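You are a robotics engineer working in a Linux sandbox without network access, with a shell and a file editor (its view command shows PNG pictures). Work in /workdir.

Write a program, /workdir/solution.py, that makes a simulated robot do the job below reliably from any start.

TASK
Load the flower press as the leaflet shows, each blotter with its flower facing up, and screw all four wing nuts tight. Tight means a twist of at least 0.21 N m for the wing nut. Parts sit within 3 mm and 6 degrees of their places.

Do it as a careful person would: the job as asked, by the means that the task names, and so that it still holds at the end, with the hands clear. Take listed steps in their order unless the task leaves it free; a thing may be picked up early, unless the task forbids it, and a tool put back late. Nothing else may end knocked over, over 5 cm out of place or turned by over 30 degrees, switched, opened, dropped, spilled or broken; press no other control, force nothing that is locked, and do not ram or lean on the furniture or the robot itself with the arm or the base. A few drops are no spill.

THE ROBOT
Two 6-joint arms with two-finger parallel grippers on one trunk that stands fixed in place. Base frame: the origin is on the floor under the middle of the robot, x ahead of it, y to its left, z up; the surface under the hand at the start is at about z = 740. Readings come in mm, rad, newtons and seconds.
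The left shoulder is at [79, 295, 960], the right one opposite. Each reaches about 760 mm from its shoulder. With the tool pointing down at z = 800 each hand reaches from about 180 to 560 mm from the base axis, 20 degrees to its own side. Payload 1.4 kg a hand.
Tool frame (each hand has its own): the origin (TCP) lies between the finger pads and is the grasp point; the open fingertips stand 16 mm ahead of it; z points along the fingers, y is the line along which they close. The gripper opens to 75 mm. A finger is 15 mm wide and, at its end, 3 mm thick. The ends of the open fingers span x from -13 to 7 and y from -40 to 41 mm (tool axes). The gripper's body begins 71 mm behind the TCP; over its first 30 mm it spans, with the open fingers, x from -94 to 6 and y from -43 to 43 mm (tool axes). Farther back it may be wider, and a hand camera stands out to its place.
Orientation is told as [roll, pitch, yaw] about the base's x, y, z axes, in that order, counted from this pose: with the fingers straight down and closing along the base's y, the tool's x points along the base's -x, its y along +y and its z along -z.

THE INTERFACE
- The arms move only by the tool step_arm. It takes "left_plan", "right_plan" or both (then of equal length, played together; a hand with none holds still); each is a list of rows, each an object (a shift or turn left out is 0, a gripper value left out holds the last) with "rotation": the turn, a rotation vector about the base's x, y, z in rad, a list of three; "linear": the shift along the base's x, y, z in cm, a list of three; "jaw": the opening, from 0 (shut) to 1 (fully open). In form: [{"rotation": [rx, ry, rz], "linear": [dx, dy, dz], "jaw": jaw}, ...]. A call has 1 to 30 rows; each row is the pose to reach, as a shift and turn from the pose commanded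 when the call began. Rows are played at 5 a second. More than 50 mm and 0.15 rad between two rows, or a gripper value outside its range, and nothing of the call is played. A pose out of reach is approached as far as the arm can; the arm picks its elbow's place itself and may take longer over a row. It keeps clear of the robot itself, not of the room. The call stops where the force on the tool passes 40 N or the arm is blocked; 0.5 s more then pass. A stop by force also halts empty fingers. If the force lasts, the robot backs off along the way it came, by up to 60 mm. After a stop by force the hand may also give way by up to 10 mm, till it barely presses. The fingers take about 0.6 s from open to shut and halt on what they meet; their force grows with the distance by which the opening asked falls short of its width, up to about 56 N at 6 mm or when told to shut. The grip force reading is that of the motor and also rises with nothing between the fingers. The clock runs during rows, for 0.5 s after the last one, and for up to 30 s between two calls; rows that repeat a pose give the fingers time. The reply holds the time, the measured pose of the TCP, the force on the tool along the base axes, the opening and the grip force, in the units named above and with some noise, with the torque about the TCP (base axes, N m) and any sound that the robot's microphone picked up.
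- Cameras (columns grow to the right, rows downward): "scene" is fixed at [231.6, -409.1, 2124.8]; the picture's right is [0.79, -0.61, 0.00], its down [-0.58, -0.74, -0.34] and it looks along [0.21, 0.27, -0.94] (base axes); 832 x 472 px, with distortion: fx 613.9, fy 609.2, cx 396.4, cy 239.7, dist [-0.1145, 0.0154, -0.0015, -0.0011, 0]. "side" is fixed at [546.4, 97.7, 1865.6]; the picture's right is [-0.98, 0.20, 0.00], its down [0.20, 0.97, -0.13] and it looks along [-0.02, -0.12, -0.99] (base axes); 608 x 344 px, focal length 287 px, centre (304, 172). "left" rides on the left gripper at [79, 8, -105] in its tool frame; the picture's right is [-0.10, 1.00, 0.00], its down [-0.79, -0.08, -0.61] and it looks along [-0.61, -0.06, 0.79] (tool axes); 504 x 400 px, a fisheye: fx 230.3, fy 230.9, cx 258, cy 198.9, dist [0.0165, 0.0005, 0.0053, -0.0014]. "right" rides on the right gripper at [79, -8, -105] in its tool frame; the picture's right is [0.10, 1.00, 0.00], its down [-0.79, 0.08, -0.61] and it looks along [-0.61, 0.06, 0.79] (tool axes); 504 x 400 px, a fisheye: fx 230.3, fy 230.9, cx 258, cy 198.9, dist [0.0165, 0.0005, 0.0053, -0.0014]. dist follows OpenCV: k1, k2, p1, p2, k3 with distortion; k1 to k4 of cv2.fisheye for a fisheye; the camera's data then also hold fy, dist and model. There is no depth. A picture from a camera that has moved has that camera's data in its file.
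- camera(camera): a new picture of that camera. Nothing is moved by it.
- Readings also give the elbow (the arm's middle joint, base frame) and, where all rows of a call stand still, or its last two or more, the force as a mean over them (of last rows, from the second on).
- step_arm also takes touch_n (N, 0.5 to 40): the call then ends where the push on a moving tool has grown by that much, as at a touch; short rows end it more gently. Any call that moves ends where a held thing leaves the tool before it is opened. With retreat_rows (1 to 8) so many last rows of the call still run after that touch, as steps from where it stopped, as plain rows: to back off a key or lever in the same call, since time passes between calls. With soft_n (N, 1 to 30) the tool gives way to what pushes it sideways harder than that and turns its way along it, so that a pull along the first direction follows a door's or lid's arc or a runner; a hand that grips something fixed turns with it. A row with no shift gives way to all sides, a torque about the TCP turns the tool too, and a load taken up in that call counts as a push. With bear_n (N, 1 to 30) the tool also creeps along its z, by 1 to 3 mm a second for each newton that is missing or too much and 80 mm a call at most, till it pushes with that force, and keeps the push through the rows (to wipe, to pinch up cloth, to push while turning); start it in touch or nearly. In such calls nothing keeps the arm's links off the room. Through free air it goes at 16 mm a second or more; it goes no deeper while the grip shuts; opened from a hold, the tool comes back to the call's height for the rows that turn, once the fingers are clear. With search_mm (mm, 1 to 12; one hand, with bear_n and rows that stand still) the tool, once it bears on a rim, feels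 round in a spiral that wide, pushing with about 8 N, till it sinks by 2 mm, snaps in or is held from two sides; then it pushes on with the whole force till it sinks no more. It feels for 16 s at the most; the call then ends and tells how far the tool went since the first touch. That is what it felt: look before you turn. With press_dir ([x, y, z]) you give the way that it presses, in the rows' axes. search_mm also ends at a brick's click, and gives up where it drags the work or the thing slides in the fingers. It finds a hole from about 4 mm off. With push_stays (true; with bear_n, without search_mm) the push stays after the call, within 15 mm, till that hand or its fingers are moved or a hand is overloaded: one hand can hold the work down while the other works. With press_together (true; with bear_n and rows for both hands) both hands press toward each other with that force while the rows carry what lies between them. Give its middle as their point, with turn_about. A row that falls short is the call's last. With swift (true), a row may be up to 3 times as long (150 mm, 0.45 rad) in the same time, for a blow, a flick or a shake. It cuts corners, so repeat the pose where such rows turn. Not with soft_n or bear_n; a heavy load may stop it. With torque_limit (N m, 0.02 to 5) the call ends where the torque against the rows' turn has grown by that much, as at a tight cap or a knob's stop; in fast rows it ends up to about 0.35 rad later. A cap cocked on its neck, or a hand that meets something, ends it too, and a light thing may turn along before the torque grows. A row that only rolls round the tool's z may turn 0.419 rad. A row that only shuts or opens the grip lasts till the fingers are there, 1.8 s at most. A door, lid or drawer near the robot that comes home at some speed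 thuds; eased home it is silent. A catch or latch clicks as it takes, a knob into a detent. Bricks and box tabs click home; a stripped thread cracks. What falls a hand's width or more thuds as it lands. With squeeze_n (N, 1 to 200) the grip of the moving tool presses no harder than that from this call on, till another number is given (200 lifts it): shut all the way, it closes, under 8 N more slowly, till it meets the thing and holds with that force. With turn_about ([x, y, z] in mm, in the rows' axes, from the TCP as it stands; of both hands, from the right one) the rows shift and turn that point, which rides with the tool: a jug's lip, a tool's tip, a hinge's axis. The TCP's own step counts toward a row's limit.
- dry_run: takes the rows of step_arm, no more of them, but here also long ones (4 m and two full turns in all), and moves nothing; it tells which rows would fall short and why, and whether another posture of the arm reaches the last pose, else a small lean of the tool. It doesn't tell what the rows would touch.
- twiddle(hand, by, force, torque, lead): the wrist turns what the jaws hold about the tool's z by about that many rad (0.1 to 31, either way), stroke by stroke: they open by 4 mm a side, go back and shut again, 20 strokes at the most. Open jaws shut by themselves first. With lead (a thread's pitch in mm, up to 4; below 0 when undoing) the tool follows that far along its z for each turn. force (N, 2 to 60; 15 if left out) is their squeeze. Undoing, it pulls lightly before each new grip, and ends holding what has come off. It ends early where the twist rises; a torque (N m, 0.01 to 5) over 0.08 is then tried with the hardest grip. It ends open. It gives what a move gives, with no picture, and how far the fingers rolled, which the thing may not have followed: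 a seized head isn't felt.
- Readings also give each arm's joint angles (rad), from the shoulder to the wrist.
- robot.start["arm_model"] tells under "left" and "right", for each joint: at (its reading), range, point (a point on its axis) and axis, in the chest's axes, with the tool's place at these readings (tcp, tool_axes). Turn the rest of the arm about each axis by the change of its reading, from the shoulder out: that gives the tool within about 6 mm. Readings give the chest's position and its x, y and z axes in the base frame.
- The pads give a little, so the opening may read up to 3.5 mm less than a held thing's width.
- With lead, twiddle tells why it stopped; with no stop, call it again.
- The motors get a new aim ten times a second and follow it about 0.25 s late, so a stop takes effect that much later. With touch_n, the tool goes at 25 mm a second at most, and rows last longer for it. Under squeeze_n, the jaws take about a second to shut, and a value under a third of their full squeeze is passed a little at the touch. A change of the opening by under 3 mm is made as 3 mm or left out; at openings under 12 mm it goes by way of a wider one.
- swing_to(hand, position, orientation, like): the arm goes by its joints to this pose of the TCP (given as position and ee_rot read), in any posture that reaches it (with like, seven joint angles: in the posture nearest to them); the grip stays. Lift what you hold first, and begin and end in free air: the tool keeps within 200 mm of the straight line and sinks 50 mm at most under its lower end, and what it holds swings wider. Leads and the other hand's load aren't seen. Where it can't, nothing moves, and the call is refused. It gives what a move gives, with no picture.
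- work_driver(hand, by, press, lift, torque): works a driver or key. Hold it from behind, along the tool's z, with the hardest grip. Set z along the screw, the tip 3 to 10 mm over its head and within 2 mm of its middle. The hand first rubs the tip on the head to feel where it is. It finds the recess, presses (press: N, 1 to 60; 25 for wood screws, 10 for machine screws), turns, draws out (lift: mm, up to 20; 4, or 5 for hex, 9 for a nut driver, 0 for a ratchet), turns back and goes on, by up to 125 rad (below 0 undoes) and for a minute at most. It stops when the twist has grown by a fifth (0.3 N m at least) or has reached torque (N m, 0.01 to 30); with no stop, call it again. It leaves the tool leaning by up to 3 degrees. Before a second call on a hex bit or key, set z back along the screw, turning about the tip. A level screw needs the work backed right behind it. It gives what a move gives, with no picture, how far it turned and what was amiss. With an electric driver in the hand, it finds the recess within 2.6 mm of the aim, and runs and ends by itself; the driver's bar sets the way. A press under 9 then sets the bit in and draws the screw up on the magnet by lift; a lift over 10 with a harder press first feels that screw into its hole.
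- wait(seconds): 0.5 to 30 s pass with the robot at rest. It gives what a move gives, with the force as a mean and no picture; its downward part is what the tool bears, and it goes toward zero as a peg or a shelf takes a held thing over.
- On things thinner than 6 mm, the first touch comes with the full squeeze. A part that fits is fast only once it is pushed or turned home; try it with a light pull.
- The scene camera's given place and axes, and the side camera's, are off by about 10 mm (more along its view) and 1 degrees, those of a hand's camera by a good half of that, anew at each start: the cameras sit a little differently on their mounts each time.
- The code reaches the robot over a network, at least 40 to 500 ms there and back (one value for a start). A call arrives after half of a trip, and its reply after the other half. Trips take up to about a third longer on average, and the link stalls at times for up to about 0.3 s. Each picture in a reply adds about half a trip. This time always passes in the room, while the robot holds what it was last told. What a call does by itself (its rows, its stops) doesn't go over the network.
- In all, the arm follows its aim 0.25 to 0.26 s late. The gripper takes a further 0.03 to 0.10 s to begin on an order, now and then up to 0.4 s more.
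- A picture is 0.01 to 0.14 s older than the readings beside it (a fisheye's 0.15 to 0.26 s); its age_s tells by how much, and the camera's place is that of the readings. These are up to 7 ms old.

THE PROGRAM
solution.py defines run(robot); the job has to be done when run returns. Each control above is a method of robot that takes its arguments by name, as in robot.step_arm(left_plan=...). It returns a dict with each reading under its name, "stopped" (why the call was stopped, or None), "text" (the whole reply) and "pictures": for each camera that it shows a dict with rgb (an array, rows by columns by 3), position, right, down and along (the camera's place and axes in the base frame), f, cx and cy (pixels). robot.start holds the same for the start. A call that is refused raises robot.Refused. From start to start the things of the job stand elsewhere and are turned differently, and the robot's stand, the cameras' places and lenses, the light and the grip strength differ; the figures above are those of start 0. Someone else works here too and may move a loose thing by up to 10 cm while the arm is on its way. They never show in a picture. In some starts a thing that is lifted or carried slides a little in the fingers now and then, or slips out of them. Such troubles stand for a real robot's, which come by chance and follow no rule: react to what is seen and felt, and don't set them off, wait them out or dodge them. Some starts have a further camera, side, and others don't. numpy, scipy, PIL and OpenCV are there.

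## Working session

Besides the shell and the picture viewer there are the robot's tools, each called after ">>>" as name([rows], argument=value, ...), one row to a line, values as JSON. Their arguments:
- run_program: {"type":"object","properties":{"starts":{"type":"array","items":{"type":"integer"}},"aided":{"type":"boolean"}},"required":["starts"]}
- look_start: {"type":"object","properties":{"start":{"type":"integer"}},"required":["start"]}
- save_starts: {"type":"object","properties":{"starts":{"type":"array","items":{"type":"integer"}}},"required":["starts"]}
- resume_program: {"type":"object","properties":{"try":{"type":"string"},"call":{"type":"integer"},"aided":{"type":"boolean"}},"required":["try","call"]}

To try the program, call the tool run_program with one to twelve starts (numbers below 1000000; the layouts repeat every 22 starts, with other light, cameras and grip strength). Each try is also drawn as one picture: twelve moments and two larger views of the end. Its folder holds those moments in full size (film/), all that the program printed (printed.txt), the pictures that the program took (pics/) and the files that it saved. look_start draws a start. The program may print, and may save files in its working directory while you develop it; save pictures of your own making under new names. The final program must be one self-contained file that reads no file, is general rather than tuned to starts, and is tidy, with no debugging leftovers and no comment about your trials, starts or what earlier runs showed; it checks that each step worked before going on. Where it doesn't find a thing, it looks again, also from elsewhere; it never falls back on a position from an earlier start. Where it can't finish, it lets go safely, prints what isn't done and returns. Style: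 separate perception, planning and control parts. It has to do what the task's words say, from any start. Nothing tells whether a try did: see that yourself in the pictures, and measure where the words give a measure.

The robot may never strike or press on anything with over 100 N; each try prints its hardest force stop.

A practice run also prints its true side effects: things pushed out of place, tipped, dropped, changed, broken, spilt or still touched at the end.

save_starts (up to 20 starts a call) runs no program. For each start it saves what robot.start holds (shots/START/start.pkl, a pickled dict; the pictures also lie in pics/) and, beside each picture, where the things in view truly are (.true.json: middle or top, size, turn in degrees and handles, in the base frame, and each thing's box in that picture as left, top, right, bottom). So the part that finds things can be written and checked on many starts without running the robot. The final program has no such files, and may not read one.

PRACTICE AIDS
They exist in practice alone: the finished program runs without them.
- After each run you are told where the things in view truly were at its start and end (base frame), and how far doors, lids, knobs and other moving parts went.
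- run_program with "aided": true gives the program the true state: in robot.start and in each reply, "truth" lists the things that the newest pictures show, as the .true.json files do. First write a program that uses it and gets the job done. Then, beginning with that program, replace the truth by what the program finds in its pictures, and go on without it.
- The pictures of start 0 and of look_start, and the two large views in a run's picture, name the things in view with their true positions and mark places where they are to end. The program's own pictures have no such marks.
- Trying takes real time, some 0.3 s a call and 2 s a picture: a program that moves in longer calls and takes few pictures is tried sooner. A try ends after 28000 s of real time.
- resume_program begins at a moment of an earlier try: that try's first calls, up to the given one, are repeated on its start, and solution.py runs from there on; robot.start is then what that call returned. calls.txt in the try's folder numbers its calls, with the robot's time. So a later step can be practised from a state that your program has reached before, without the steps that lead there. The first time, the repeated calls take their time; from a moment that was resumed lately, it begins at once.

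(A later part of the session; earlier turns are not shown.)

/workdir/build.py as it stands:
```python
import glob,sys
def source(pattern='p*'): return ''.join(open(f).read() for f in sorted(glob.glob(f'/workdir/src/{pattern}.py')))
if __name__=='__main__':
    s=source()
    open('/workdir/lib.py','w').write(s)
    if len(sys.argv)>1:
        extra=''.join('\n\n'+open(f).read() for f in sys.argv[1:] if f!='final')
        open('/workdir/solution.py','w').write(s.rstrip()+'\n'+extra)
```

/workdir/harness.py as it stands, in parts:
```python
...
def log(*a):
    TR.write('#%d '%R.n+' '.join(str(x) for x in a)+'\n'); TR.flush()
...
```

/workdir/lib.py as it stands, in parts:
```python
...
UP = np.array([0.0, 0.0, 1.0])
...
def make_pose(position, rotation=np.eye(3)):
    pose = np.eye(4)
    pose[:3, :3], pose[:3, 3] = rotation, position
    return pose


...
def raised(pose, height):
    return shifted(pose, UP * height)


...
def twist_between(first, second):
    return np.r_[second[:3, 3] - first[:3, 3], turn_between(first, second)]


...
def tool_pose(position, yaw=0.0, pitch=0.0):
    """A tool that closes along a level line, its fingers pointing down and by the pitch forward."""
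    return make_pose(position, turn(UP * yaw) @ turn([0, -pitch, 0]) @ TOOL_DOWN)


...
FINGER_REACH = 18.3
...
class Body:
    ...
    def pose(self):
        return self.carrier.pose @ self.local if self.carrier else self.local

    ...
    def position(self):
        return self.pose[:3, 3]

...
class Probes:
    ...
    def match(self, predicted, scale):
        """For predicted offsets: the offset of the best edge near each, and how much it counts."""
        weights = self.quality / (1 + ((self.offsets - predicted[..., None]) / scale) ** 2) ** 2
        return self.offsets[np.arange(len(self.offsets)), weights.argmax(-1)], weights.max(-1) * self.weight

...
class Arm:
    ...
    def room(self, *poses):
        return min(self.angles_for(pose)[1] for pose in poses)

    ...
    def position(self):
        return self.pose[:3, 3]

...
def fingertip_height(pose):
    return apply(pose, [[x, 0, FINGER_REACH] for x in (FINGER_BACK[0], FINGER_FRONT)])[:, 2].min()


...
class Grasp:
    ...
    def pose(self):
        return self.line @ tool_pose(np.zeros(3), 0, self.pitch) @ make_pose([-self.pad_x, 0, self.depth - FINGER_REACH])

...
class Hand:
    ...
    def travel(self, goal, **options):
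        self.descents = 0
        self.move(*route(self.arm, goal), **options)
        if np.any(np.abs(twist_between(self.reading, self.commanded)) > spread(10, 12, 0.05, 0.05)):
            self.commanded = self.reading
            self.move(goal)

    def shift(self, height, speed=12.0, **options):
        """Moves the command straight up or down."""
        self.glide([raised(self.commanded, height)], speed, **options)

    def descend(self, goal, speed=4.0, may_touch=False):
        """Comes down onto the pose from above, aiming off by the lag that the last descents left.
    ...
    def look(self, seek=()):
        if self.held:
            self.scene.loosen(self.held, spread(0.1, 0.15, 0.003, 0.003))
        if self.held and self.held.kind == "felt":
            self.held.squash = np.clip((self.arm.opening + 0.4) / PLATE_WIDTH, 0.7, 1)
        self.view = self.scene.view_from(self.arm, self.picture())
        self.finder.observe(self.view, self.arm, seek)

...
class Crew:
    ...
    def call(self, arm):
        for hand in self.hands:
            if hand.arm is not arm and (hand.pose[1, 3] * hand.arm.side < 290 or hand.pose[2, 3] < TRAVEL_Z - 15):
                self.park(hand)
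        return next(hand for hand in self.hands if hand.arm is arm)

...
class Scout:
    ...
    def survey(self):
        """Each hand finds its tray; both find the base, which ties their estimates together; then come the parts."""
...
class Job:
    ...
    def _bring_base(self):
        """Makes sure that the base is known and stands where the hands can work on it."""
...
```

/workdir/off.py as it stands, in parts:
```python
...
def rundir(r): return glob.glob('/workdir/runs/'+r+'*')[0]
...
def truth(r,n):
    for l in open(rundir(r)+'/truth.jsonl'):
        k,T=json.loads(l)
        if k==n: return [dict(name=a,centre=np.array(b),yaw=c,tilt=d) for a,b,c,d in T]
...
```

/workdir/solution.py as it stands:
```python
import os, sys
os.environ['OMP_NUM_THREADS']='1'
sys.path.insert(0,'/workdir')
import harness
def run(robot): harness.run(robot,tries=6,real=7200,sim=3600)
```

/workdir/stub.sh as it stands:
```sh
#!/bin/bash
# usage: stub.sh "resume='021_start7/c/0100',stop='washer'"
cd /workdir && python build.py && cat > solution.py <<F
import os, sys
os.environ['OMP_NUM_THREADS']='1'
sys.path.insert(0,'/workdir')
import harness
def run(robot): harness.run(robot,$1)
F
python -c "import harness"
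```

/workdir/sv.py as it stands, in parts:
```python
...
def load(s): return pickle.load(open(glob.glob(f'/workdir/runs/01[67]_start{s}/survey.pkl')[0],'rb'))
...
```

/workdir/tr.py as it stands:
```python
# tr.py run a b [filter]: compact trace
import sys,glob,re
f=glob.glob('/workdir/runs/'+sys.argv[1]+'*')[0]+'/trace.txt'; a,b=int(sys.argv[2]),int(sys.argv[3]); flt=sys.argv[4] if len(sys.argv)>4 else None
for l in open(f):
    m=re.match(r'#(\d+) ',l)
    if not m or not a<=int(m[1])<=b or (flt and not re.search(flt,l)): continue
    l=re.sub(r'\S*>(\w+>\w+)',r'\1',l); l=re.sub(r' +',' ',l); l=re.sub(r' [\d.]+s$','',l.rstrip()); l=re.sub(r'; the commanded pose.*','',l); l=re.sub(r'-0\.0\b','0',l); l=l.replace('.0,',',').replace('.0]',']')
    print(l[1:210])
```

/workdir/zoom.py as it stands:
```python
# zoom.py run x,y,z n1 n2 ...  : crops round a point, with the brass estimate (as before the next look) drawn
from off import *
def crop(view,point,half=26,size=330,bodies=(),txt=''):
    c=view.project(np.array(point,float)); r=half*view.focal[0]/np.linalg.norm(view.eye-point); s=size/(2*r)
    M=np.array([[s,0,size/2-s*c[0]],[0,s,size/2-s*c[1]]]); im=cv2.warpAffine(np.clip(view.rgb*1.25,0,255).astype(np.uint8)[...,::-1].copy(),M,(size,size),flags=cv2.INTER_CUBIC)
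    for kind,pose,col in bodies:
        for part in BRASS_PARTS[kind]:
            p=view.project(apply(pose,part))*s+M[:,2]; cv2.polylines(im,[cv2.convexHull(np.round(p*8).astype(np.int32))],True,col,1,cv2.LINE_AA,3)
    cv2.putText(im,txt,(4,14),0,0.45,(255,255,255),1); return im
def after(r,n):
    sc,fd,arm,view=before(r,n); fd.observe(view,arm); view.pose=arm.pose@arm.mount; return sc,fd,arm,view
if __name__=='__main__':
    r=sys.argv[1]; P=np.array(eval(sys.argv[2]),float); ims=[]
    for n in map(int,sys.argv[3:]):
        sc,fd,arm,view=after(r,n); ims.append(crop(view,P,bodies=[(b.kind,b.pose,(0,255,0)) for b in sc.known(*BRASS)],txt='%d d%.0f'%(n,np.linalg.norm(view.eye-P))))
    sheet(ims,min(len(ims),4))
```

```bash
cd /workdir && for s in 45 46 47 49 53 54 55 57 58 61; do echo == $s; python tr.py 028_start$s 0 9999 'PICK nut.*lean([3-9][0-9]|1[0-9][0-9]) |PUT|PUSH|INSPECT|SETBACK|TIMEOUT' | cut -c1-150 | sed 's/along0 //; s/the //g'| head -40; done
```

```text
== 45
184 SETBACK felt isn't where it should be thread>gaps
189 PUT felt [305.4,89.8,746.1] lean6 roll0 pitch-0.00 yaw-0.00 low735.5 tips740.3
746 INSPECT nut [325.5,-202.6,746.4] lean92 roll1 sup0.86
746 PICK nut [325,-203,746] lean92 R pitch-0.54 depth3.8 slack13 width31.0 padx0.0 head0.25
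761 PUT nut [350.4,-225,749.9] lean26 roll-0 pitch0.67 yaw-0.00 low739.9 tips746.4
769 INSPECT nut [346.4,-224.5,748] lean1 roll-0 sup0.68
878 SETBACK pads don't lie on nut's hub _tighten>tighten
1034 SETBACK nut isn't to be seen on its stud tighten>_approach
1037 SETBACK nut isn't to be seen on its stud tighten>_approach
1040 SETBACK nut isn't to be seen on its stud tighten>_approach
== 46
610 INSPECT nut [617.2,-172.9,746.4] lean92 roll0 sup0.86
610 PICK nut [617,-173,746] lean92 R pitch0.54 depth5.0 slack13 width8.0 padx3.5 head-0.31
626 PUT nut [349.3,-195.4,746.6] lean89 roll-0 pitch0.54 yaw-0.00 low740.1 tips743.5
634 INSPECT nut [350.1,-196.2,746.6] lean91 roll17 sup0.88
634 PICK nut [350,-196,747] lean91 R pitch0.06 depth5.0 slack13 width8.0 padx0.0 head-0.01
648 PUT nut [351,-194.4,746.2] lean89 roll3 pitch0.36 yaw-0.00 low739.6 tips744.9
656 INSPECT nut [347.9,-194.4,746.4] lean90 roll0 sup0.20
656 PICK nut [348,-194,746] lean90 R pitch-0.30 depth3.5 slack13 width31.0 padx0.0 head1.57
664 SETBACK fingers didn't get hold of nut _set_aside>pick
667 PICK nut [348,-194,746] lean93 R pitch-0.06 depth5.0 slack13 width8.0 padx0.0 head0.04
684 PUT nut [349.9,-195.5,746.9] lean90 roll1 pitch-0.06 yaw0.00 low740.5 tips747.4
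692 INSPECT nut [349.8,-191.7,745.5] lean123 roll-2 sup0.98
692 PICK nut [350,-192,745] lean123 R pitch-0.06 depth5.0 slack13 width10.0 padx0.0 head-0.03
707 PUT nut [351,-195.3,746.9] lean93 roll1 pitch-0.12 yaw-0.00 low740.5 tips743.8
715 INSPECT nut [350.7,-194.7,745.5] lean123 roll-1 sup0.97
715 PICK nut [351,-195,745] lean123 R pitch-0.06 depth3.1 slack13 width31.0 padx-3.5 head1.57
730 PUT nut [353.9,-194.4,747.5] lean91 roll2 pitch0.55 yaw-0.00 low741.1 tips739.8
738 INSPECT nut [358.5,-194.9,745.5] lean123 roll0 sup0.97
738 PICK nut [359,-195,745] lean123 R pitch-0.06 depth3.2 slack13 width31.0 padx-3.5 head-0.04
752 PUT nut [351.7,-194.5,747.6] lean91 roll0 pitch0.55 yaw0.00 low741.2 tips739.9
760 INSPECT nut [356.4,-195.2,745.4] lean123 roll0 sup0.97
760 PICK nut [356,-195,745] lean123 R pitch-0.06 depth3.1 slack13 width31.0 padx-3.5 head-0.02
774 PUT nut [352.4,-193.9,748] lean91 roll1 pitch0.55 yaw-0.00 low741.6 tips739.9
782 INSPECT nut [357.2,-194.1,745.5] lean123 roll-0 sup0.97
782 PICK nut [357,-194,745] lean123 R pitch-0.06 depth3.2 slack13 width31.0 padx-3.5 head-0.01
796 PUT nut [352.3,-194.1,748.2] lean91 roll-1 pitch0.55 yaw-0.00 low741.8 tips740.2
804 INSPECT nut [357.2,-194,745.4] lean122 roll1 sup0.94
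804 PICK nut [357,-194,745] lean122 R pitch-0.06 depth3.2 slack13 width31.0 padx-3.5 head0.01
818 PUT nut [351.3,-194.5,749.1] lean92 roll1 pitch0.54 yaw-0.00 low742.7 tips740.4
826 INSPECT nut [356.5,-194.5,745.5] lean123 roll-0 sup0.96
826 PICK nut [356,-195,745] lean123 R pitch-0.06 depth3.2 slack13 width31.0 padx-3.5 head0.01
840 PUT nut [351.3,-194.2,748.2] lean92 roll0 pitch0.55 yaw0.00 low741.8 tips740.1
848 INSPECT nut [356,-194.4,745.5] lean123 roll0 sup0.97
848 PICK nut [356,-194,745] lean123 R pitch-0.06 depth3.2 slack13 width31.0 padx-3.5 head-0.01
862 PUT nut [350.6,-194.8,748] lean91 roll-1 pitch0.54 yaw-0.00 low741.6 tips740.2
870 INSPECT nut [355.3,-195.1,745.4] lean123 roll-0 sup0.94
870 PICK nut [355,-195,745] lean123 R pitch-0.06 depth3.1 slack13 width31.0 padx-3.5 head-0.02
884 PUT nut [351.7,-194.4,748.3] lean92 roll-1 pitch0.55 yaw0.00 low741.9 tips740.4
892 INSPECT nut [356.8,-194.7,745.5] lean123 roll-0 sup0.93
892 PICK nut [357,-195,745] lean123 R pitch-0.06 depth3.1 slack13 width31.0 padx-3.5 head-0.01
== 47
726 INSPECT nut [577,-78.2,751.5] lean92 roll-3 sup0.88
726 PICK nut [577,-78,751] lean92 R pitch0.42 depth5.0 slack13 width8.0 padx3.5 head-0.26
744 PUT nut [350.4,-193.8,746.9] lean88 roll2 pitch0.36 yaw-0.00 low740.2 tips744.1
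752 INSPECT nut [351,-194.4,746.6] lean91 roll18 sup0.73
752 PICK nut [351,-194,747] lean91 R pitch0.06 depth5.0 slack13 width8.0 padx0.0 head-0.03
766 PUT nut [348,-196.2,746.3] lean91 roll2 pitch0.30 yaw0.00 low739.9 tips744.4
774 INSPECT nut [348.7,-197,746.6] lean93 roll19 sup0.74
774 PICK nut [349,-197,747] lean93 R pitch0.06 depth5.0 slack13 width8.0 padx0.0 head0.14
788 PUT nut [350.1,-194.6,746.7] lean89 roll0 pitch0.36 yaw0.00 low740.1 tips744.5
796 INSPECT nut [346.8,-194.7,746.4] lean90 roll0 sup0.11
796 PICK nut [347,-195,746] lean90 R pitch-0.30 depth3.2 slack13 width31.0 padx0.0 head1.57
806 SETBACK right hand stopped in row 7 (right hand): held thing left tool _set_aside>pick
809 PICK nut [345,-197,746] lean91 R pitch0.06 depth5.0 slack13 width8.0 padx0.0 head-0.01
824 PUT nut [348.8,-194.9,746.9] lean88 roll4 pitch0.30 yaw-0.00 low740.3 tips745.0
832 INSPECT nut [347,-196.5,746.7] lean90 roll17 sup0.77
832 PICK nut [347,-197,747] lean90 R pitch-0.30 depth6.3 slack13 width30.5 padx-3.5 head1.61
848 PUT nut [349.4,-195,745.4] lean93 roll15 pitch-0.30 yaw0.00 low739.0 tips740.1
856 INSPECT nut [349.2,-194.7,746.4] lean91 roll4 sup0.87
856 PICK nut [349,-195,746] lean91 R pitch-0.54 depth6.0 slack13 width30.9 padx-3.5 head-0.07
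870 PUT nut [351.7,-194.4,749.4] lean22 roll4 pitch0.67 yaw0.00 low739.6 tips742.2
878 INSPECT nut [345.6,-195.8,748] lean3 roll2 sup0.68
== 49
736 INSPECT nut [658.2,405.2,746.4] lean88 roll-0 sup0.85
736 PICK nut [658,405,746] lean88 L pitch0.66 depth5.6 slack13 width30.0 padx3.5 head-0.49
750 PUT nut [349.2,195.6,751.6] lean25 roll15 pitch-0.54 yaw0.00 low741.6 tips744.0
758 INSPECT nut [353.9,192.4,748] lean2 roll1 sup0.78
== 53
284 SETBACK board isn't where it should be thread>gaps
289 PUT board [334.9,135.5,753.2] lean1 roll-0 pitch0.19 yaw0.00 low746.1 tips740.0
320 SETBACK board isn't where it should be thread>_let_slide
355 SETBACK board isn't where it should be thread>_let_slide
380 SETBACK board isn't where it should be _load>pick
423 SETBACK board isn't where it should be thread>_let_slide
447 SETBACK board isn't where it should be _load>pick
== 54
728 INSPECT nut [599.9,210.4,751.5] lean90 roll0 sup0.88
728 PICK nut [600,210,751] lean90 L pitch0.42 depth5.0 slack13 width8.0 padx3.5 head-0.51
743 PUT nut [352.1,208.5,746.8] lean89 roll-1 pitch0.49 yaw-0.00 low740.3 tips745.8
751 INSPECT nut [353.5,209,746.6] lean91 roll-17 sup0.88
751 PICK nut [354,209,747] lean91 L pitch0.06 depth5.0 slack13 width8.0 padx0.0 head-0.01
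761 SETBACK left hand stopped in row 9 (left hand): held thing left tool _set_aside>pick
770 INSPECT nut [345.3,204.6,745.4] lean124 roll0 sup0.96
770 PICK nut [345,205,745] lean124 L pitch-0.06 depth3.1 slack13 width31.0 padx-3.5 head-1.55
785 PUT nut [354.4,224.8,748.7] lean90 roll-0 pitch0.56 yaw0.00 low742.2 tips740.2
793 INSPECT nut [359.5,225.2,745.4] lean123 roll0 sup0.95
793 PICK nut [359,225,745] lean123 L pitch-0.06 depth3.1 slack13 width31.0 padx-3.5 head0.00
808 PUT nut [352.1,224.5,748.3] lean91 roll-0 pitch0.55 yaw-0.00 low741.9 tips740.2
816 INSPECT nut [356.6,224.7,745.4] lean122 roll1 sup0.92
816 PICK nut [357,225,745] lean122 L pitch-0.06 depth3.1 slack13 width31.0 padx-3.5 head-0.01
830 PUT nut [352.5,224.9,748.6] lean91 roll0 pitch0.55 yaw-0.00 low742.2 tips740.3
838 INSPECT nut [356.4,224.5,745.4] lean122 roll0 sup0.89
838 PICK nut [356,224,745] lean122 L pitch-0.06 depth3.1 slack13 width31.0 padx-3.5 head0.00
852 PUT nut [352,224,747.6] lean90 roll-0 pitch0.55 yaw-0.00 low741.1 tips740.3
860 INSPECT nut [351.8,226.8,746.4] lean92 roll-4 sup0.84
860 PICK nut [352,227,746] lean92 L pitch-0.54 depth5.9 slack13 width30.9 padx-3.5 head0.07
873 SETBACK left hand stopped in row 3 (left hand): held thing left tool travel>move
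886 INSPECT nut [315,211.2,745.5] lean123 roll1 sup0.88
886 PICK nut [315,211,746] lean123 L pitch0.06 depth3.1 slack13 width31.0 padx3.5 head-0.44
901 PUT nut [349.7,224.9,750.5] lean93 roll2 pitch-0.55 yaw0.01 low744.1 tips741.0
910 INSPECT nut [345.2,224.9,745.4] lean122 roll1 sup0.88
910 PICK nut [345,225,745] lean122 L pitch-0.06 depth3.2 slack13 width31.0 padx-3.5 head0.03
925 PUT nut [348,225.5,748.2] lean95 roll2 pitch-0.55 yaw0.00 low741.8 tips743.0
934 INSPECT nut [348.9,227.4,746.4] lean91 roll1 sup0.78
934 PICK nut [349,227,746] lean91 L pitch0.66 depth5.4 slack13 width31.0 padx3.5 head0.04
950 SETBACK left hand stopped in row 6 (left hand): held thing left tool put_down>descend
956 PUT nut [349.6,225.3,749.1] lean18 roll3 pitch-0.55 yaw0.00 low739.5 tips741.2
970 SETBACK fingers didn't get hold of nut _load>pick
979 INSPECT nut [353.9,224.9,748] lean2 roll0 sup0.80
1207 SETBACK nut isn't to be seen on its stud tighten>_approach
== 55
52 INSPECT nut [518.4,42.3,746.4] lean93 roll1 sup0.91
52 PICK nut [518,42,746] lean93 R pitch0.66 depth4.1 slack13 width31.0 padx3.5 head1.56
69 PUT nut [302.5,-56.9,757.6] lean19 roll-2 pitch-0.55 yaw-0.00 low748.0 tips750.1
78 INSPECT nut [305.7,-56.7,748] lean2 roll-1 sup0.76
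219 SETBACK blue has turned in fingers _let_slide>gaps
224 PUT blue [259.8,-134.8,747.9] lean1 roll-1 pitch-0.13 yaw-0.00 low744.2 tips739.8
575 SETBACK nut isn't to be seen on its stud _run_down>run_down
599 SETBACK nut isn't to be seen on its stud _run_down>run_down
613 SETBACK nut isn't to be seen on its stud _run_down>run_down
627 SETBACK nut isn't to be seen on its stud _run_down>run_down
642 SETBACK nut isn't to be seen on its stud _run_down>run_down
658 SETBACK nut isn't to be seen on its stud _run_down>run_down
== 57
518 INSPECT nut [435.3,-19.8,746.4] lean92 roll2 sup0.91
518 PICK nut [435,-20,746] lean92 R pitch0.06 depth5.9 slack13 width30.0 padx0.0 head-0.09
532 PUT nut [349.2,-181.6,746.4] lean90 roll3 pitch0.12 yaw-0.00 low740.1 tips739.7
540 INSPECT nut [348.2,-183.2,746.7] lean91 roll19 sup0.92
659 PICK nut [348,-184,747] lean91 R pitch-0.54 depth6.8 slack13 width29.4 padx-3.5 head-0.05
676 PUT nut [351.5,-179.8,749.3] lean29 roll22 pitch0.67 yaw-0.00 low739.2 tips741.4
684 INSPECT nut [347.2,-177.2,748] lean2 roll-1 sup0.70
792 INSPECT nut [632.5,-275.9,746.6] lean91 roll18 sup0.88
792 PUSH nut [632,-276,747] [17,17,0] [749, 749, 749, 749, 740]
805 INSPECT nut [635.4,-262.5,745.7] lean122 roll-0 sup0.74
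805 PICK nut [635,-263,746] lean122 R pitch0.42 depth2.4 slack13 width31.0 padx3.5 head-0.01
820 PUT nut [349.9,-180.1,747.9] lean91 roll-1 pitch-0.18 yaw0.00 low741.5 tips742.8
828 INSPECT nut [350.7,-181.8,745.4] lean127 roll-2 sup0.86
828 PICK nut [351,-182,745] lean127 R pitch0.06 depth5.0 slack13 width10.0 padx0.0 head1.50
843 PUT nut [350.9,-180.2,746.8] lean91 roll-1 pitch0.42 yaw-0.00 low740.4 tips741.3
851 INSPECT nut [350.9,-181.1,746.4] lean90 roll0 sup0.11
851 PICK nut [351,-181,746] lean90 R pitch-0.30 depth3.5 slack13 width31.0 padx0.0 head1.57
867 SETBACK right hand stopped in row 10 (right hand): held thing left tool _set_aside>pick
876 INSPECT nut [361.8,-213.3,745.4] lean122 roll1 sup0.96
876 PICK nut [362,-213,745] lean122 R pitch-0.06 depth3.2 slack13 width31.0 padx-3.5 head-1.27
890 PUT nut [349.9,-180.2,748.6] lean92 roll-1 pitch0.54 yaw0.01 low742.2 tips739.3
898 INSPECT nut [354.5,-181.2,745.4] lean123 roll0 sup0.97
898 PICK nut [354,-181,745] lean123 R pitch-0.06 depth3.1 slack13 width31.0 padx-3.5 head-0.01
912 PUT nut [349,-180.5,746.9] lean94 roll-1 pitch0.47 yaw-0.00 low740.5 tips739.3
920 INSPECT nut [348.8,-183.2,746.4] lean91 roll4 sup0.91
920 PICK nut [349,-183,746] lean91 R pitch-0.54 depth6.0 slack13 width30.9 padx-3.5 head-0.08
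936 PUT nut [350.6,-180.2,749.3] lean24 roll3 pitch0.67 yaw0.01 low739.4 tips742.7
944 INSPECT nut [342.9,-180.5,748] lean1 roll-1 sup0.69
== 58
507 SETBACK nut isn't to be seen on its stud _run_down>run_down
== 61
180 SETBACK pink doesn't find its studs _load>thread
187 PUT pink [240.7,107.9,815.8] lean1 roll1 pitch0.64 yaw-0.09 low812.7 tips808.1
195 SETBACK pink isn't where it should be _load>pick
205 SETBACK pink isn't where it should be _load>pick
215 SETBACK pink isn't where it should be _load>pick
225 SETBACK pink isn't where it should be _load>pick
235 SETBACK pink isn't where it should be _load>pick
```

```bash
cd /workdir && python tr.py 028_start44 861 876 | cut -c1-190; python zoom.py 028_start44 353,-194,746 857 859 861 863 865 868 874 876 2>&1 | tail -3
```

```text
861 look r inspect>look_at | bas0.70 yel0.03 pur0.02 nut0.46 inn0.4/0.1 A72
861 INSPECT nut [353.5,-194.3,746.4] lean88 roll6 sup0.70
861 PICK nut [353,-194,746] lean88 R pitch-0.30 along0 depth5.0 slack13 width30.8 padx0.0 head1.57
862 mv r 24 [352.3,-182,818.4] w44.0 F [1,-1,1] T0.00 travel>move
863 look r _set_aside>pick | bas0.49 inn2.1/2.7 A83
864 mv r 7 [349,-183,786.1] w44.0 F [-2,-0,0] T-0.04 pick>descend
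864 desc r from 32 miss [-0.9,1.1,0,0.2,-0.1,-0.3] used [-0.2,-0.2,-1.4] lag [0.7,-1.2,-1.4]
865 look r _set_aside>pick | inn1.1/1.8 A89
866 mv r 7 [349.5,-184.2,770.1] w44.0 F [-1,0,-0] T-0.04 settle>descend
866 desc r from 16 miss [-0.5,0.4,-0.3,0.1,0.3,0] used [0.7,-1.2,-1.4] lag [0.9,-1,-1.2]
867 mv r 8 [350.3,-184.1,756.7] w44.0 F [-1,-0,4] T-0.07 settle>descend
867 desc r from 17 miss [0.3,0.2,3.3,0.3,-0.2,0.4] used [0.8,-1.1,-1.3] lag [0.5,-1.4,-4.6]
868 look r _set_aside>pick | inn0.4/1.4 A87
869 mv r 2 [355.5,-185.4,757.6] w13.2 F [4,4,-2] T-0.02 pick>set_opening !! stopped in row 1 (right hand): the held thing left the tool
870 mv r 3 [354.2,-185.1,757.4] w0.0 F [1,-0,0] T0.00 set_opening>_find_command
870 SETBACK the right hand stopped in row 1 (right hand): the held thing left the tool pick>set_opening
871 mv r 4 [354.2,-185.1,757.4] w0.0 F [0,-1,0] T0.06 free_hands>_withdraw
872 mv r 2 [354.2,-184.8,757.5] w9.9 F [0,-0,1] T0.03 _withdraw>set_opening
873 mv r 12 [354.2,-185.7,859.7] w9.9 F [0,-0,-2] T0.03 _withdraw>shift
873 PICK nut [353,-195,747] lean92 R pitch0.06 along0 depth5.0 slack13 width8.0 padx0.0 head0.02
874 mv r 28 [351.6,-193.3,823.9] w21.0 F [-0,0,1] T0.02 travel>move
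875 look r _set_aside>pick | bas0.70 yel0.03 pur0.02 nut0.00 inn0.9/0.1 A67n
876 look r _set_aside>pick | bas0.70 yel0.03 pur0.02 nut0.00 inn0.0/0.0 A67n
876 SETBACK the nut isn't where it should be _set_aside>pick
    sc=Scene(START); tri,ms=pickle.load(open(rundir(r)+'/c/l%04d.pkl'%n,'rb'))[:2]
                                        ~~~~^^^^^^^^^^^^^^^^^^^^^^^^^^^^^^^^^
FileNotFoundError: [Errno 2] No such file or directory: '/workdir/runs/028_start44/c/l0874.pkl'
```

```bash
cd /workdir && cat > n1.py <<'E'
# inspections vs truth
import re,sys
from off import *
for s in (44,45,46,47,48,49,54,55,57):
    r='028_start%d'%s
    for l in open(rundir(r)+'/trace.txt'):
        m=re.match(r'#(\d+) INSPECT nut (\S+) (.*)',l)
        if m:
            n=int(m[1]); p=np.array(eval(m[2])); T=[t for t in truth(r,n) or [] if 'nut' in t['name']]
            if not T: print(s,n,'no truth'); continue
            t=min(T,key=lambda t:np.linalg.norm(t['centre']-p))
            if float(m[3].split('sup')[1])<0.75 or abs(t['tilt']-float(m[3].split()[0][4:]))>6: print(s,n,m[3],'| true',np.round(t['centre']-p,1),t['yaw'],t['tilt'])
E
OMP_NUM_THREADS=1 python n1.py; python - <<'E'
import pickle,numpy as np
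s=pickle.load(open('/workdir/shots/8/start.pkl','rb'))
m=s['arm_model']['right']
for k in m: print(k,np.round(m[k],2).tolist())
E
cat dev.py x2.py
```

```text
44 822 lean86 roll22 sup0.85 | true [-244.3  174.6   56.3] 148.0 0
44 835 lean121 roll1 sup0.89 | true [-260.1  137.9   57.5] 148.0 0
44 861 lean88 roll6 sup0.70 | true [ 33.5 244.3  56.6] 148.0 0
44 887 lean123 roll0 sup0.92 | true [ 20.  287.3  57.6] 148.0 0
44 900 lean91 roll3 sup0.69 | true [ 26.  285.7  56.5] 148.0 0
44 926 lean93 roll2 sup0.74 | true [ 31.8 276.9  56.6] 148.0 0
44 939 lean92 roll2 sup0.76 | true [ 40.6 279.5  56.6] 148.0 0
45 746 lean92 roll1 sup0.86 | true [ 68.5 199.6  56.6] -37.0 0
45 769 lean1 roll-0 sup0.68 | true [ 47.6 221.5  55. ] -37.0 0
46 610 lean92 roll0 sup0.86 | true [-221.2  217.9   56.6] -81.0 0
46 634 lean91 roll17 sup0.88 | true [ 45.9 241.2  56.4] -81.0 0
46 656 lean90 roll0 sup0.20 | true [ 48.1 239.4  56.6] -81.0 0
46 692 lean123 roll-2 sup0.98 | true [ 46.2 236.7  57.5] -81.0 0
46 715 lean123 roll-1 sup0.97 | true [ 45.3 239.7  57.5] -81.0 0
46 738 lean123 roll0 sup0.97 | true [ 37.5 239.9  57.5] -81.0 0
46 760 lean123 roll0 sup0.97 | true [ 39.6 240.2  57.6] -81.0 0
46 782 lean123 roll-0 sup0.97 | true [ 38.8 239.1  57.5] -81.0 0
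46 804 lean122 roll1 sup0.94 | true [ 38.8 239.   57.6] -81.0 0
46 826 lean123 roll-0 sup0.96 | true [ 39.5 239.5  57.5] -81.0 0
46 848 lean123 roll0 sup0.97 | true [ 40.  239.4  57.5] -81.0 0
46 870 lean123 roll-0 sup0.94 | true [ 40.7 240.1  57.6] -81.0 0
46 892 lean123 roll-0 sup0.93 | true [ 39.2 239.7  57.5] -81.0 0
46 914 lean123 roll-1 sup0.94 | true [ 39.4 239.1  57.5] -81.0 0
46 936 lean123 roll-1 sup0.96 | true [ 39.9 239.2  57.5] -81.0 0
46 961 lean91 roll4 sup0.91 | true [ 47.3 243.7  56.6] -81.0 0
46 992 lean1 roll-1 sup0.74 | true [ 62.9 241.3  55. ] -81.0 0
46 1096 lean91 roll0 sup0.86 | true [-231.5  -38.5   56.6] -81.0 0
46 1125 lean123 roll-3 sup0.94 | true [-242.6  -38.5   57.5] -81.0 0
46 1138 lean122 roll2 sup0.91 | true [-246.4  -31.4   57.5] -81.0 0
46 1151 lean121 roll2 sup0.91 | true [-249.4  -38.8   57.5] -81.0 0
46 1164 lean121 roll3 sup0.95 | true [-247.8  -36.3   57.6] -81.0 0
46 1186 lean90 roll0 sup0.22 | true [  47.5 -151.3   56.6] -81.0 0
47 726 lean92 roll-3 sup0.88 | true [-178.   126.2   51.5] -123.0 0
47 752 lean91 roll18 sup0.73 | true [ 48.  242.4  56.4] -123.0 0
47 774 lean93 roll19 sup0.74 | true [ 50.3 245.   56.4] -123.0 0
47 796 lean90 roll0 sup0.11 | true [ 52.2 242.7  56.6] -123.0 0
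47 832 lean90 roll17 sup0.77 | true [ 52.  244.5  56.3] -123.0 0
47 856 lean91 roll4 sup0.87 | true [ 49.8 242.7  56.6] -123.0 0
47 878 lean3 roll2 sup0.68 | true [ 53.4 243.8  55. ] -123.0 0
48 679 lean1 roll0 sup0.73 | true [-1.1 -1.1  0. ] 110.0 0
48 785 lean89 roll20 sup0.73 | true [-192.2 -234.8   56.4] 148.0 0
48 808 lean90 roll0 sup0.26 | true [  45.  -237.4   56.6] 148.0 0
48 835 lean122 roll-0 sup0.96 | true [  36.5 -229.9   57.6] 148.0 0
48 848 lean92 roll-3 sup0.72 | true [  48.5 -229.9   56.6] 148.0 0
48 882 lean2 roll1 sup0.65 | true [  -3.5 -210.2   55. ] 148.0 0
49 736 lean88 roll-0 sup0.85 | true [-257.2 -354.2   56.6] -93.0 0
54 728 lean90 roll0 sup0.88 | true [-321.9 -162.4   51.5] -87.0 0
54 751 lean91 roll-17 sup0.88 | true [ -75.5 -161.    56.4] -87.0 0
54 770 lean124 roll0 sup0.96 | true [ -67.3 -156.6   57.6] -87.0 0
54 793 lean123 roll0 sup0.95 | true [ -81.5 -177.2   57.6] -87.0 0
54 816 lean122 roll1 sup0.92 | true [ -78.6 -176.7   57.6] -87.0 0
54 838 lean122 roll0 sup0.89 | true [ -78.4 -176.5   57.6] -87.0 0
54 860 lean92 roll-4 sup0.84 | true [ -73.8 -178.8   56.6] -87.0 0
54 886 lean123 roll1 sup0.88 | true [ -37.  -163.2   57.5] -87.0 0
54 910 lean122 roll1 sup0.88 | true [ -67.2 -176.9   57.6] -87.0 0
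54 934 lean91 roll1 sup0.78 | true [ -70.9 -179.4   56.6] -87.0 0
55 52 lean93 roll1 sup0.91 | true [-178.4  281.7   -0.4] -85.0 122
55 78 lean2 roll-1 sup0.76 | true [ 34.3 380.7  -2. ] -85.0 122
57 518 lean92 roll2 sup0.91 | true [-41.3  65.8  56.6] -93.0 0
57 540 lean91 roll19 sup0.92 | true [ 45.8 229.2  56.3] -93.0 0
57 684 lean2 roll-1 sup0.70 | true [ 44.8 224.2  55. ] -93.0 0
57 792 lean91 roll18 sup0.88 | true [-238.5  322.9   56.4] -92.0 0
57 805 lean122 roll-0 sup0.74 | true [-241.4  309.5   57.3] -92.0 0
57 828 lean127 roll-2 sup0.86 | true [ 43.3 228.8  57.6] -92.0 0
57 851 lean90 roll0 sup0.11 | true [ 43.1 228.1  56.6] -92.0 0
57 876 lean122 roll1 sup0.96 | true [ 32.2 260.3  57.6] -92.0 0
57 898 lean123 roll0 sup0.97 | true [ 39.5 228.2  57.6] -92.0 0
57 920 lean91 roll4 sup0.91 | true [ 45.2 230.2  56.6] -92.0 0
57 944 lean1 roll-1 sup0.69 | true [ 51.1 227.5  55. ] -92.0 0
at [-0.52, 0.09, 0.0, 1.81, 1.24, 1.58, -0.52]
range [[-2.58, 3.02], [-1.54, 2.06], [0.0, 0.0], [0.03, 3.05], [-1.54, 1.54], [0.03, 3.11], [-2.06, 2.06]]
point [[60.0, -300.0, -40.9], [77.4, -309.9, 0.0], [77.4, -309.9, 0.0], [98.3, -321.9, 262.9], [316.4, -446.7, 241.2], [350.7, -466.4, 167.3], [316.3, -447.0, 131.9]]
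axis [[0.0, 0.0, 1.0], [0.5, 0.87, 0.0], [0.0, 0.0, 0.0], [0.5, 0.87, 0.0], [0.5, 0.87, 0.0], [-0.87, 0.5, -0.0], [-0.0, -0.01, -1.0]]
import lib
from lib import *
import common as C, pickle
np.set_printoptions(precision=2,suppress=True,linewidth=200)
def draw(view,bodies,s=2.0):
    im=cv2.resize(np.clip(view.rgb,0,255).astype(np.uint8)[...,::-1],None,fx=s,fy=s,interpolation=cv2.INTER_CUBIC)
    p=lay_probes(view,bodies)
    if p is not None:
        ws=p.search(5).match(np.zeros(len(p.points)),1.5)[1]
        for u,w in zip(p.pixels,ws/p.weight):
            cv2.circle(im,tuple((((u+.5)*s-.5)*8).round().astype(int).tolist()),7,(0,255,0) if w>0.4 else (0,200,255) if w>0.12 else (0,0,255),-1,cv2.LINE_AA,3)
    return im
def sheet(ims,n,name='v/a.png'):
    ims=list(ims)
    while len(ims)%n: ims.append(ims[0]*0)
    cv2.imwrite('/workdir/'+name,np.vstack([np.hstack(ims[i:i+n]) for i in range(0,len(ims),n)]))
def kind_of(t):
    n=t['name']
    for k in ('felt','board','yellow','pink','purple','blue','washer','nut','base'):
        if k in n: return k
def centre_of(b): return apply(b.pose,[0,0,34]) if b.kind=='base' else b.position
def versus(b,truth):
    T=[t for t in truth if kind_of(t)==b.kind]
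    if not T: return None
    t=min(T,key=lambda t:np.linalg.norm(t['centre']-centre_of(b))); return t,centre_of(b)-t['centre']
from dev import *
def righting(job):
    sc=job.scene
    for _ in range(14):
        job._bring_base(); job.scout.find('nut',4)
        todo=[b for b in sc.loose('nut') if not job.finder.is_settled(b)]
        if todo: job.scout.inspect(todo[0]); continue
        todo=[b for b in sc.loose('nut') if lies_over(b)]
        if not todo: return
        job._set_aside(todo[0])
    raise Setback('too long')
def script(job,R,log):
    job.to_do.insert(1,('right nuts',functools.partial(righting,job)))
    job.carry_out()Traceback (most recent call last):
  File "<stdin>", line 4, in <module>
    return _wrapfunc(a, 'round', decimals=decimals, out=out)
    return _wrapit(obj, method, *args, **kwds)
    result = getattr(arr, method)(*args, **kwds)
numpy._core._exceptions._UFuncOutputCastingError: Cannot cast ufunc 'multiply' output from dtype('float64') to dtype('bool') with casting rule 'same_kind'
```

```bash
cd /workdir && OMP_NUM_THREADS=1 python zoom.py 028_start47 347,-195,746 792 794 796 798 800 803 2>&1 | tail -3; python tr.py 028_start47 788 809 'look|desc|!!' | cut -c1-170
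```

```text
788 mv r 9 [349.2,-190.5,765.9] w7.3 F [-4,-0,6] T0.01 put_down>descend
788 desc r from 16 miss [0,0.1,2.3,0.1,0.2,0.1] used [0.1,-1.4,-2.6] lag [0,-1.6,-4.9]
791 mv r 19 [357.7,-186.7,832.3] w74.5 F [-1,-0,-0] T-0.02 travel>move
792 look r inspect>look_at | bas0.67 inn0.6/0.1 A80
793 mv r 19 [359,-185.5,832.8] w74.5 F [1,1,0] T-0.01 travel>move
794 look r inspect>look_at | bas0.78 inn0.6/0.1 A79
795 mv r 12 [356.7,-188.8,828] w74.5 F [1,-0,-1] T-0.03 travel>move
796 look r inspect>look_at | bas0.66 nut0.28 inn0.8/0.1 A71
798 look r _set_aside>pick | bas0.82 inn3.9/2.5 A88
799 mv r 7 [345.4,-178.2,786.6] w43.8 F [-0,-0,1] T-0.04 pick>descend
799 desc r from 30 miss [-1,-0.7,-1,0.3,0.1,-1] used [0,-1.5,-2.6] lag [1,-0.9,-1.6]
800 look r _set_aside>pick | inn1.6/1.6 A86
801 mv r 7 [346.2,-177.6,771] w43.8 F [-0,-1,1] T-0.01 settle>descend
801 desc r from 15 miss [0,-0.7,-0.6,-0.6,0,0.2] used [1,-0.9,-1.6] lag [1,-0.1,-1]
802 mv r 8 [346.8,-176.8,757.3] w43.8 F [0,-0,3] T-0.07 settle>descend
802 desc r from 16 miss [0.7,-0.1,2.7,-0.5,0,0.5] used [1,-0.4,-1.2] lag [0.3,-0.4,-3.9]
803 look r _set_aside>pick | inn0.6/3.7 A88
805 mv r 11 [346.2,-177.4,765.3] w18.5 F [-1,-1,1] T-0.03 _set_aside>pick !! stopped in row 7 (right hand): the held thing left the tool
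808 mv r 23 [346.4,-188,869.8] w74.9 F [1,-1,0] T0.03 travel>move
809 look r find>look_at +nut[345,-197,746] | bas0.57 boa0.48 nut0.25 nut0.31 inn0.8/0.2 A66N
```

```bash
cd /workdir && OMP_NUM_THREADS=1 python zoom.py 028_start47 347,-195,746 792 794 796 798 800 803 770 774 2>&1 | tail -3
```

```text
(no output)
```

View /workdir/v/a.png

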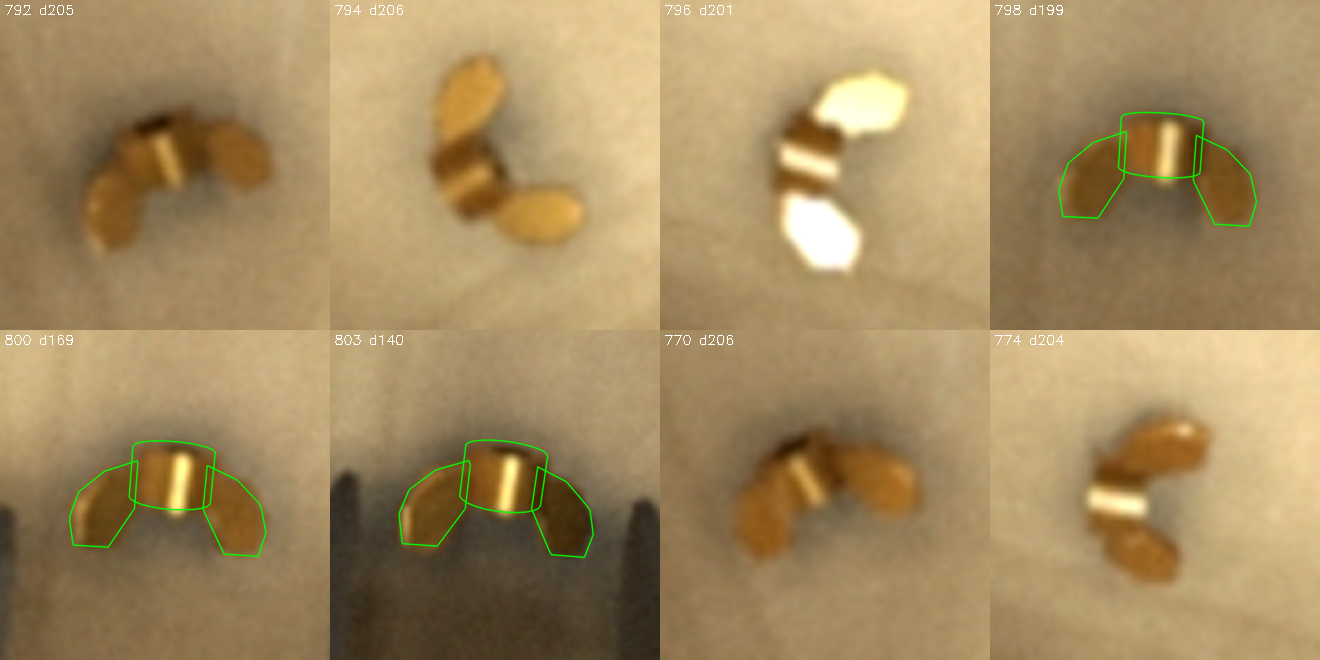

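```bash
cd /workdir && cp -r src old/src_ctx8 && cat > x3.py <<'E'
from dev import *
def rows_for(hand,poses):
    tw=[twist_between(hand.commanded,p) for p in poses]
    return [{"linear":(t[:3]/10).tolist(),"rotation":t[3:].tolist()} for t in tw]
def script(job,R,log):
    job.scout.survey(); job._bring_base()
    sc=job.scene; hand=job.crew.call(sc.arms['right'])
    P=np.array([350,sc.base.position[1]-200,740.])
    for pitch in (0,-.3,-.5,-.6,-.68,-.74,-.8,-.86,0.3,.6,.72,.8,.86,.92,.98):
        def at(h):
            t=tool_pose(P,0,pitch)@make_pose(-UP*FINGER_REACH); return raised(t,740+h-fingertip_height(t))
        log('ROOM',pitch,'%.2f'%hand.arm.room(at(0)))
        try:
            hand.travel(at(45),opening=44.0); hand.look()
            hand.descend(at(26),6.0); hand.look(); z0=twist_between(hand.reading,hand.commanded)[2]
            hand.descend(at(-8),3.0,may_touch=True); hand.look()
            log('TOUCH pitch %.2f true %.3f tips %.1f lag %.1f free lag %.1f'%(pitch,np.arcsin(-hand.pose[2,0]),fingertip_height(hand.pose),twist_between(hand.reading,hand.commanded)[2],z0),R.last['right_force'],R.last['right_torque'])
            hand.shift(45)
        except Setback: pass
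    hand.travel(tool_pose([330,-150,880]))
    for y,z,pitch in ((200,830,.66),(100,830,.66),(0,830,.66),(0,760,0),(-200,760,.8),(-200,760,-.72)):
        rep=R.r.dry_run(right_plan=rows_for(hand,[tool_pose([x,y,z],0,pitch) for x in np.linspace(450,160,30)]))
        R.n+=1; log('DRY',y,z,pitch,{k:v for k,v in rep.items() if k!='pictures'})
    job.to_do[:]=[]
E
./stub.sh "script=__import__('x3').script"; rm -f STOP
```

```text
(no output)
```

>>> run_program(starts=[6,7])

```text
start 6: the program ran to its end; ended at 269 s after 178 calls; force stops 0; side effects: none; picture: runs/029_start6/film.png
truly, at the start (base frame, mm): press base middle [551.0, -10.0, 774.0], turned -95.0 degrees; felt pad middle [545.0, 445.0, 756.0], turned -88.0 degrees; pink flower blotter middle [538.0, -331.0, 755.0], turned -90.0 degrees; felt pad middle [547.0, 379.0, 756.0], turned -88.0 degrees; yellow flower blotter middle [538.0, -265.0, 755.0], turned -90.0 degrees; press board middle [553.0, 181.0, 759.0], turned -88.0 degrees; felt pad middle [549.0, 313.0, 756.0], turned -88.0 degrees; blue flower blotter middle [538.0, -463.0, 755.0], turned -90.0 degrees; felt pad middle [551.0, 247.0, 756.0], turned -88.0 degrees; purple flower blotter middle [538.0, -397.0, 755.0], turned -90.0 degrees; press board middle [538.0, -199.0, 759.0], turned -90.0 degrees; brass washer middle [534.0, 125.0, 754.0], turned -88.0 degrees; brass washer middle [574.0, 126.0, 754.0], turned -88.0 degrees; brass washer middle [518.0, -144.0, 754.0], turned -90.0 degrees; brass washer middle [558.0, -144.0, 754.0], turned -90.0 degrees; wing nut middle [494.0, 124.0, 753.0], turned -88.0 degrees
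truly, at the end (base frame, mm): press base middle [329.0, 1.0, 774.0], turned -91.0 degrees; felt pad middle [545.0, 445.0, 756.0], turned -88.0 degrees; pink flower blotter middle [538.0, -331.0, 755.0], turned -90.0 degrees; felt pad middle [547.0, 379.0, 756.0], turned -88.0 degrees; yellow flower blotter middle [538.0, -266.0, 755.0], turned -90.0 degrees; press board middle [553.0, 181.0, 759.0], turned -88.0 degrees; felt pad middle [549.0, 313.0, 756.0], turned -88.0 degrees; blue flower blotter middle [538.0, -463.0, 755.0], turned -90.0 degrees; felt pad middle [551.0, 247.0, 756.0], turned -88.0 degrees; purple flower blotter middle [538.0, -397.0, 755.0], turned -90.0 degrees; press board middle [532.0, -199.0, 759.0], turned -89.0 degrees; brass washer middle [534.0, 125.0, 754.0], turned -88.0 degrees; brass washer middle [574.0, 126.0, 754.0], turned -88.0 degrees; brass washer middle [518.0, -144.0, 754.0], turned -90.0 degrees; brass washer middle [558.0, -144.0, 754.0], turned -90.0 degrees; wing nut middle [494.0, 124.0, 753.0], turned -88.0 degrees
The press is loaded and all four wing nuts are tight.
calls 178 clock 268 real 280

start 7: the program ran to its end; ended at 291 s after 177 calls; force stops 0; side effects: none; picture: runs/029_start7/film.png
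truly, at the start (base frame, mm): press base middle [529.0, -58.0, 774.0], turned -94.0 degrees; felt pad middle [538.0, 393.0, 756.0], turned -90.0 degrees; pink flower blotter middle [520.0, -375.0, 755.0], turned -91.0 degrees; felt pad middle [538.0, 327.0, 756.0], turned -90.0 degrees; yellow flower blotter middle [521.0, -309.0, 755.0], turned -91.0 degrees; press board middle [538.0, 129.0, 759.0], turned -90.0 degrees; felt pad middle [538.0, 261.0, 756.0], turned -90.0 degrees; blue flower blotter middle [517.0, -507.0, 755.0], turned -91.0 degrees; felt pad middle [538.0, 195.0, 756.0], turned -90.0 degrees; purple flower blotter middle [518.0, -441.0, 755.0], turned -91.0 degrees; press board middle [523.0, -243.0, 759.0], turned -91.0 degrees; brass washer middle [518.0, 74.0, 754.0], turned -90.0 degrees; brass washer middle [558.0, 74.0, 754.0], turned -90.0 degrees; brass washer middle [504.0, -187.0, 754.0], turned -91.0 degrees; brass washer middle [544.0, -188.0, 754.0], turned -91.0 degrees; wing nut middle [478.0, 74.0, 753.0], turned -90.0 degrees
truly, at the end (base frame, mm): press base middle [326.0, -1.0, 774.0], turned -93.0 degrees; felt pad middle [538.0, 393.0, 756.0], turned -90.0 degrees; pink flower blotter middle [520.0, -375.0, 755.0], turned -91.0 degrees; felt pad middle [538.0, 327.0, 756.0], turned -90.0 degrees; yellow flower blotter middle [521.0, -309.0, 755.0], turned -91.0 degrees; press board middle [538.0, 129.0, 759.0], turned -90.0 degrees; felt pad middle [538.0, 261.0, 756.0], turned -90.0 degrees; blue flower blotter middle [517.0, -507.0, 755.0], turned -91.0 degrees; felt pad middle [538.0, 195.0, 756.0], turned -90.0 degrees; purple flower blotter middle [518.0, -441.0, 755.0], turned -91.0 degrees; press board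 middle [523.0, -243.0, 759.0], turned -91.0 degrees; brass washer middle [518.0, 74.0, 754.0], turned -90.0 degrees; brass washer middle [558.0, 74.0, 754.0], turned -90.0 degrees; brass washer middle [504.0, -187.0, 754.0], turned -91.0 degrees; brass washer middle [544.0, -188.0, 754.0], turned -91.0 degrees; wing nut middle [478.0, 74.0, 753.0], turned -90.0 degrees
The press is loaded and all four wing nuts are tight.
calls 177 clock 290 real 327
```

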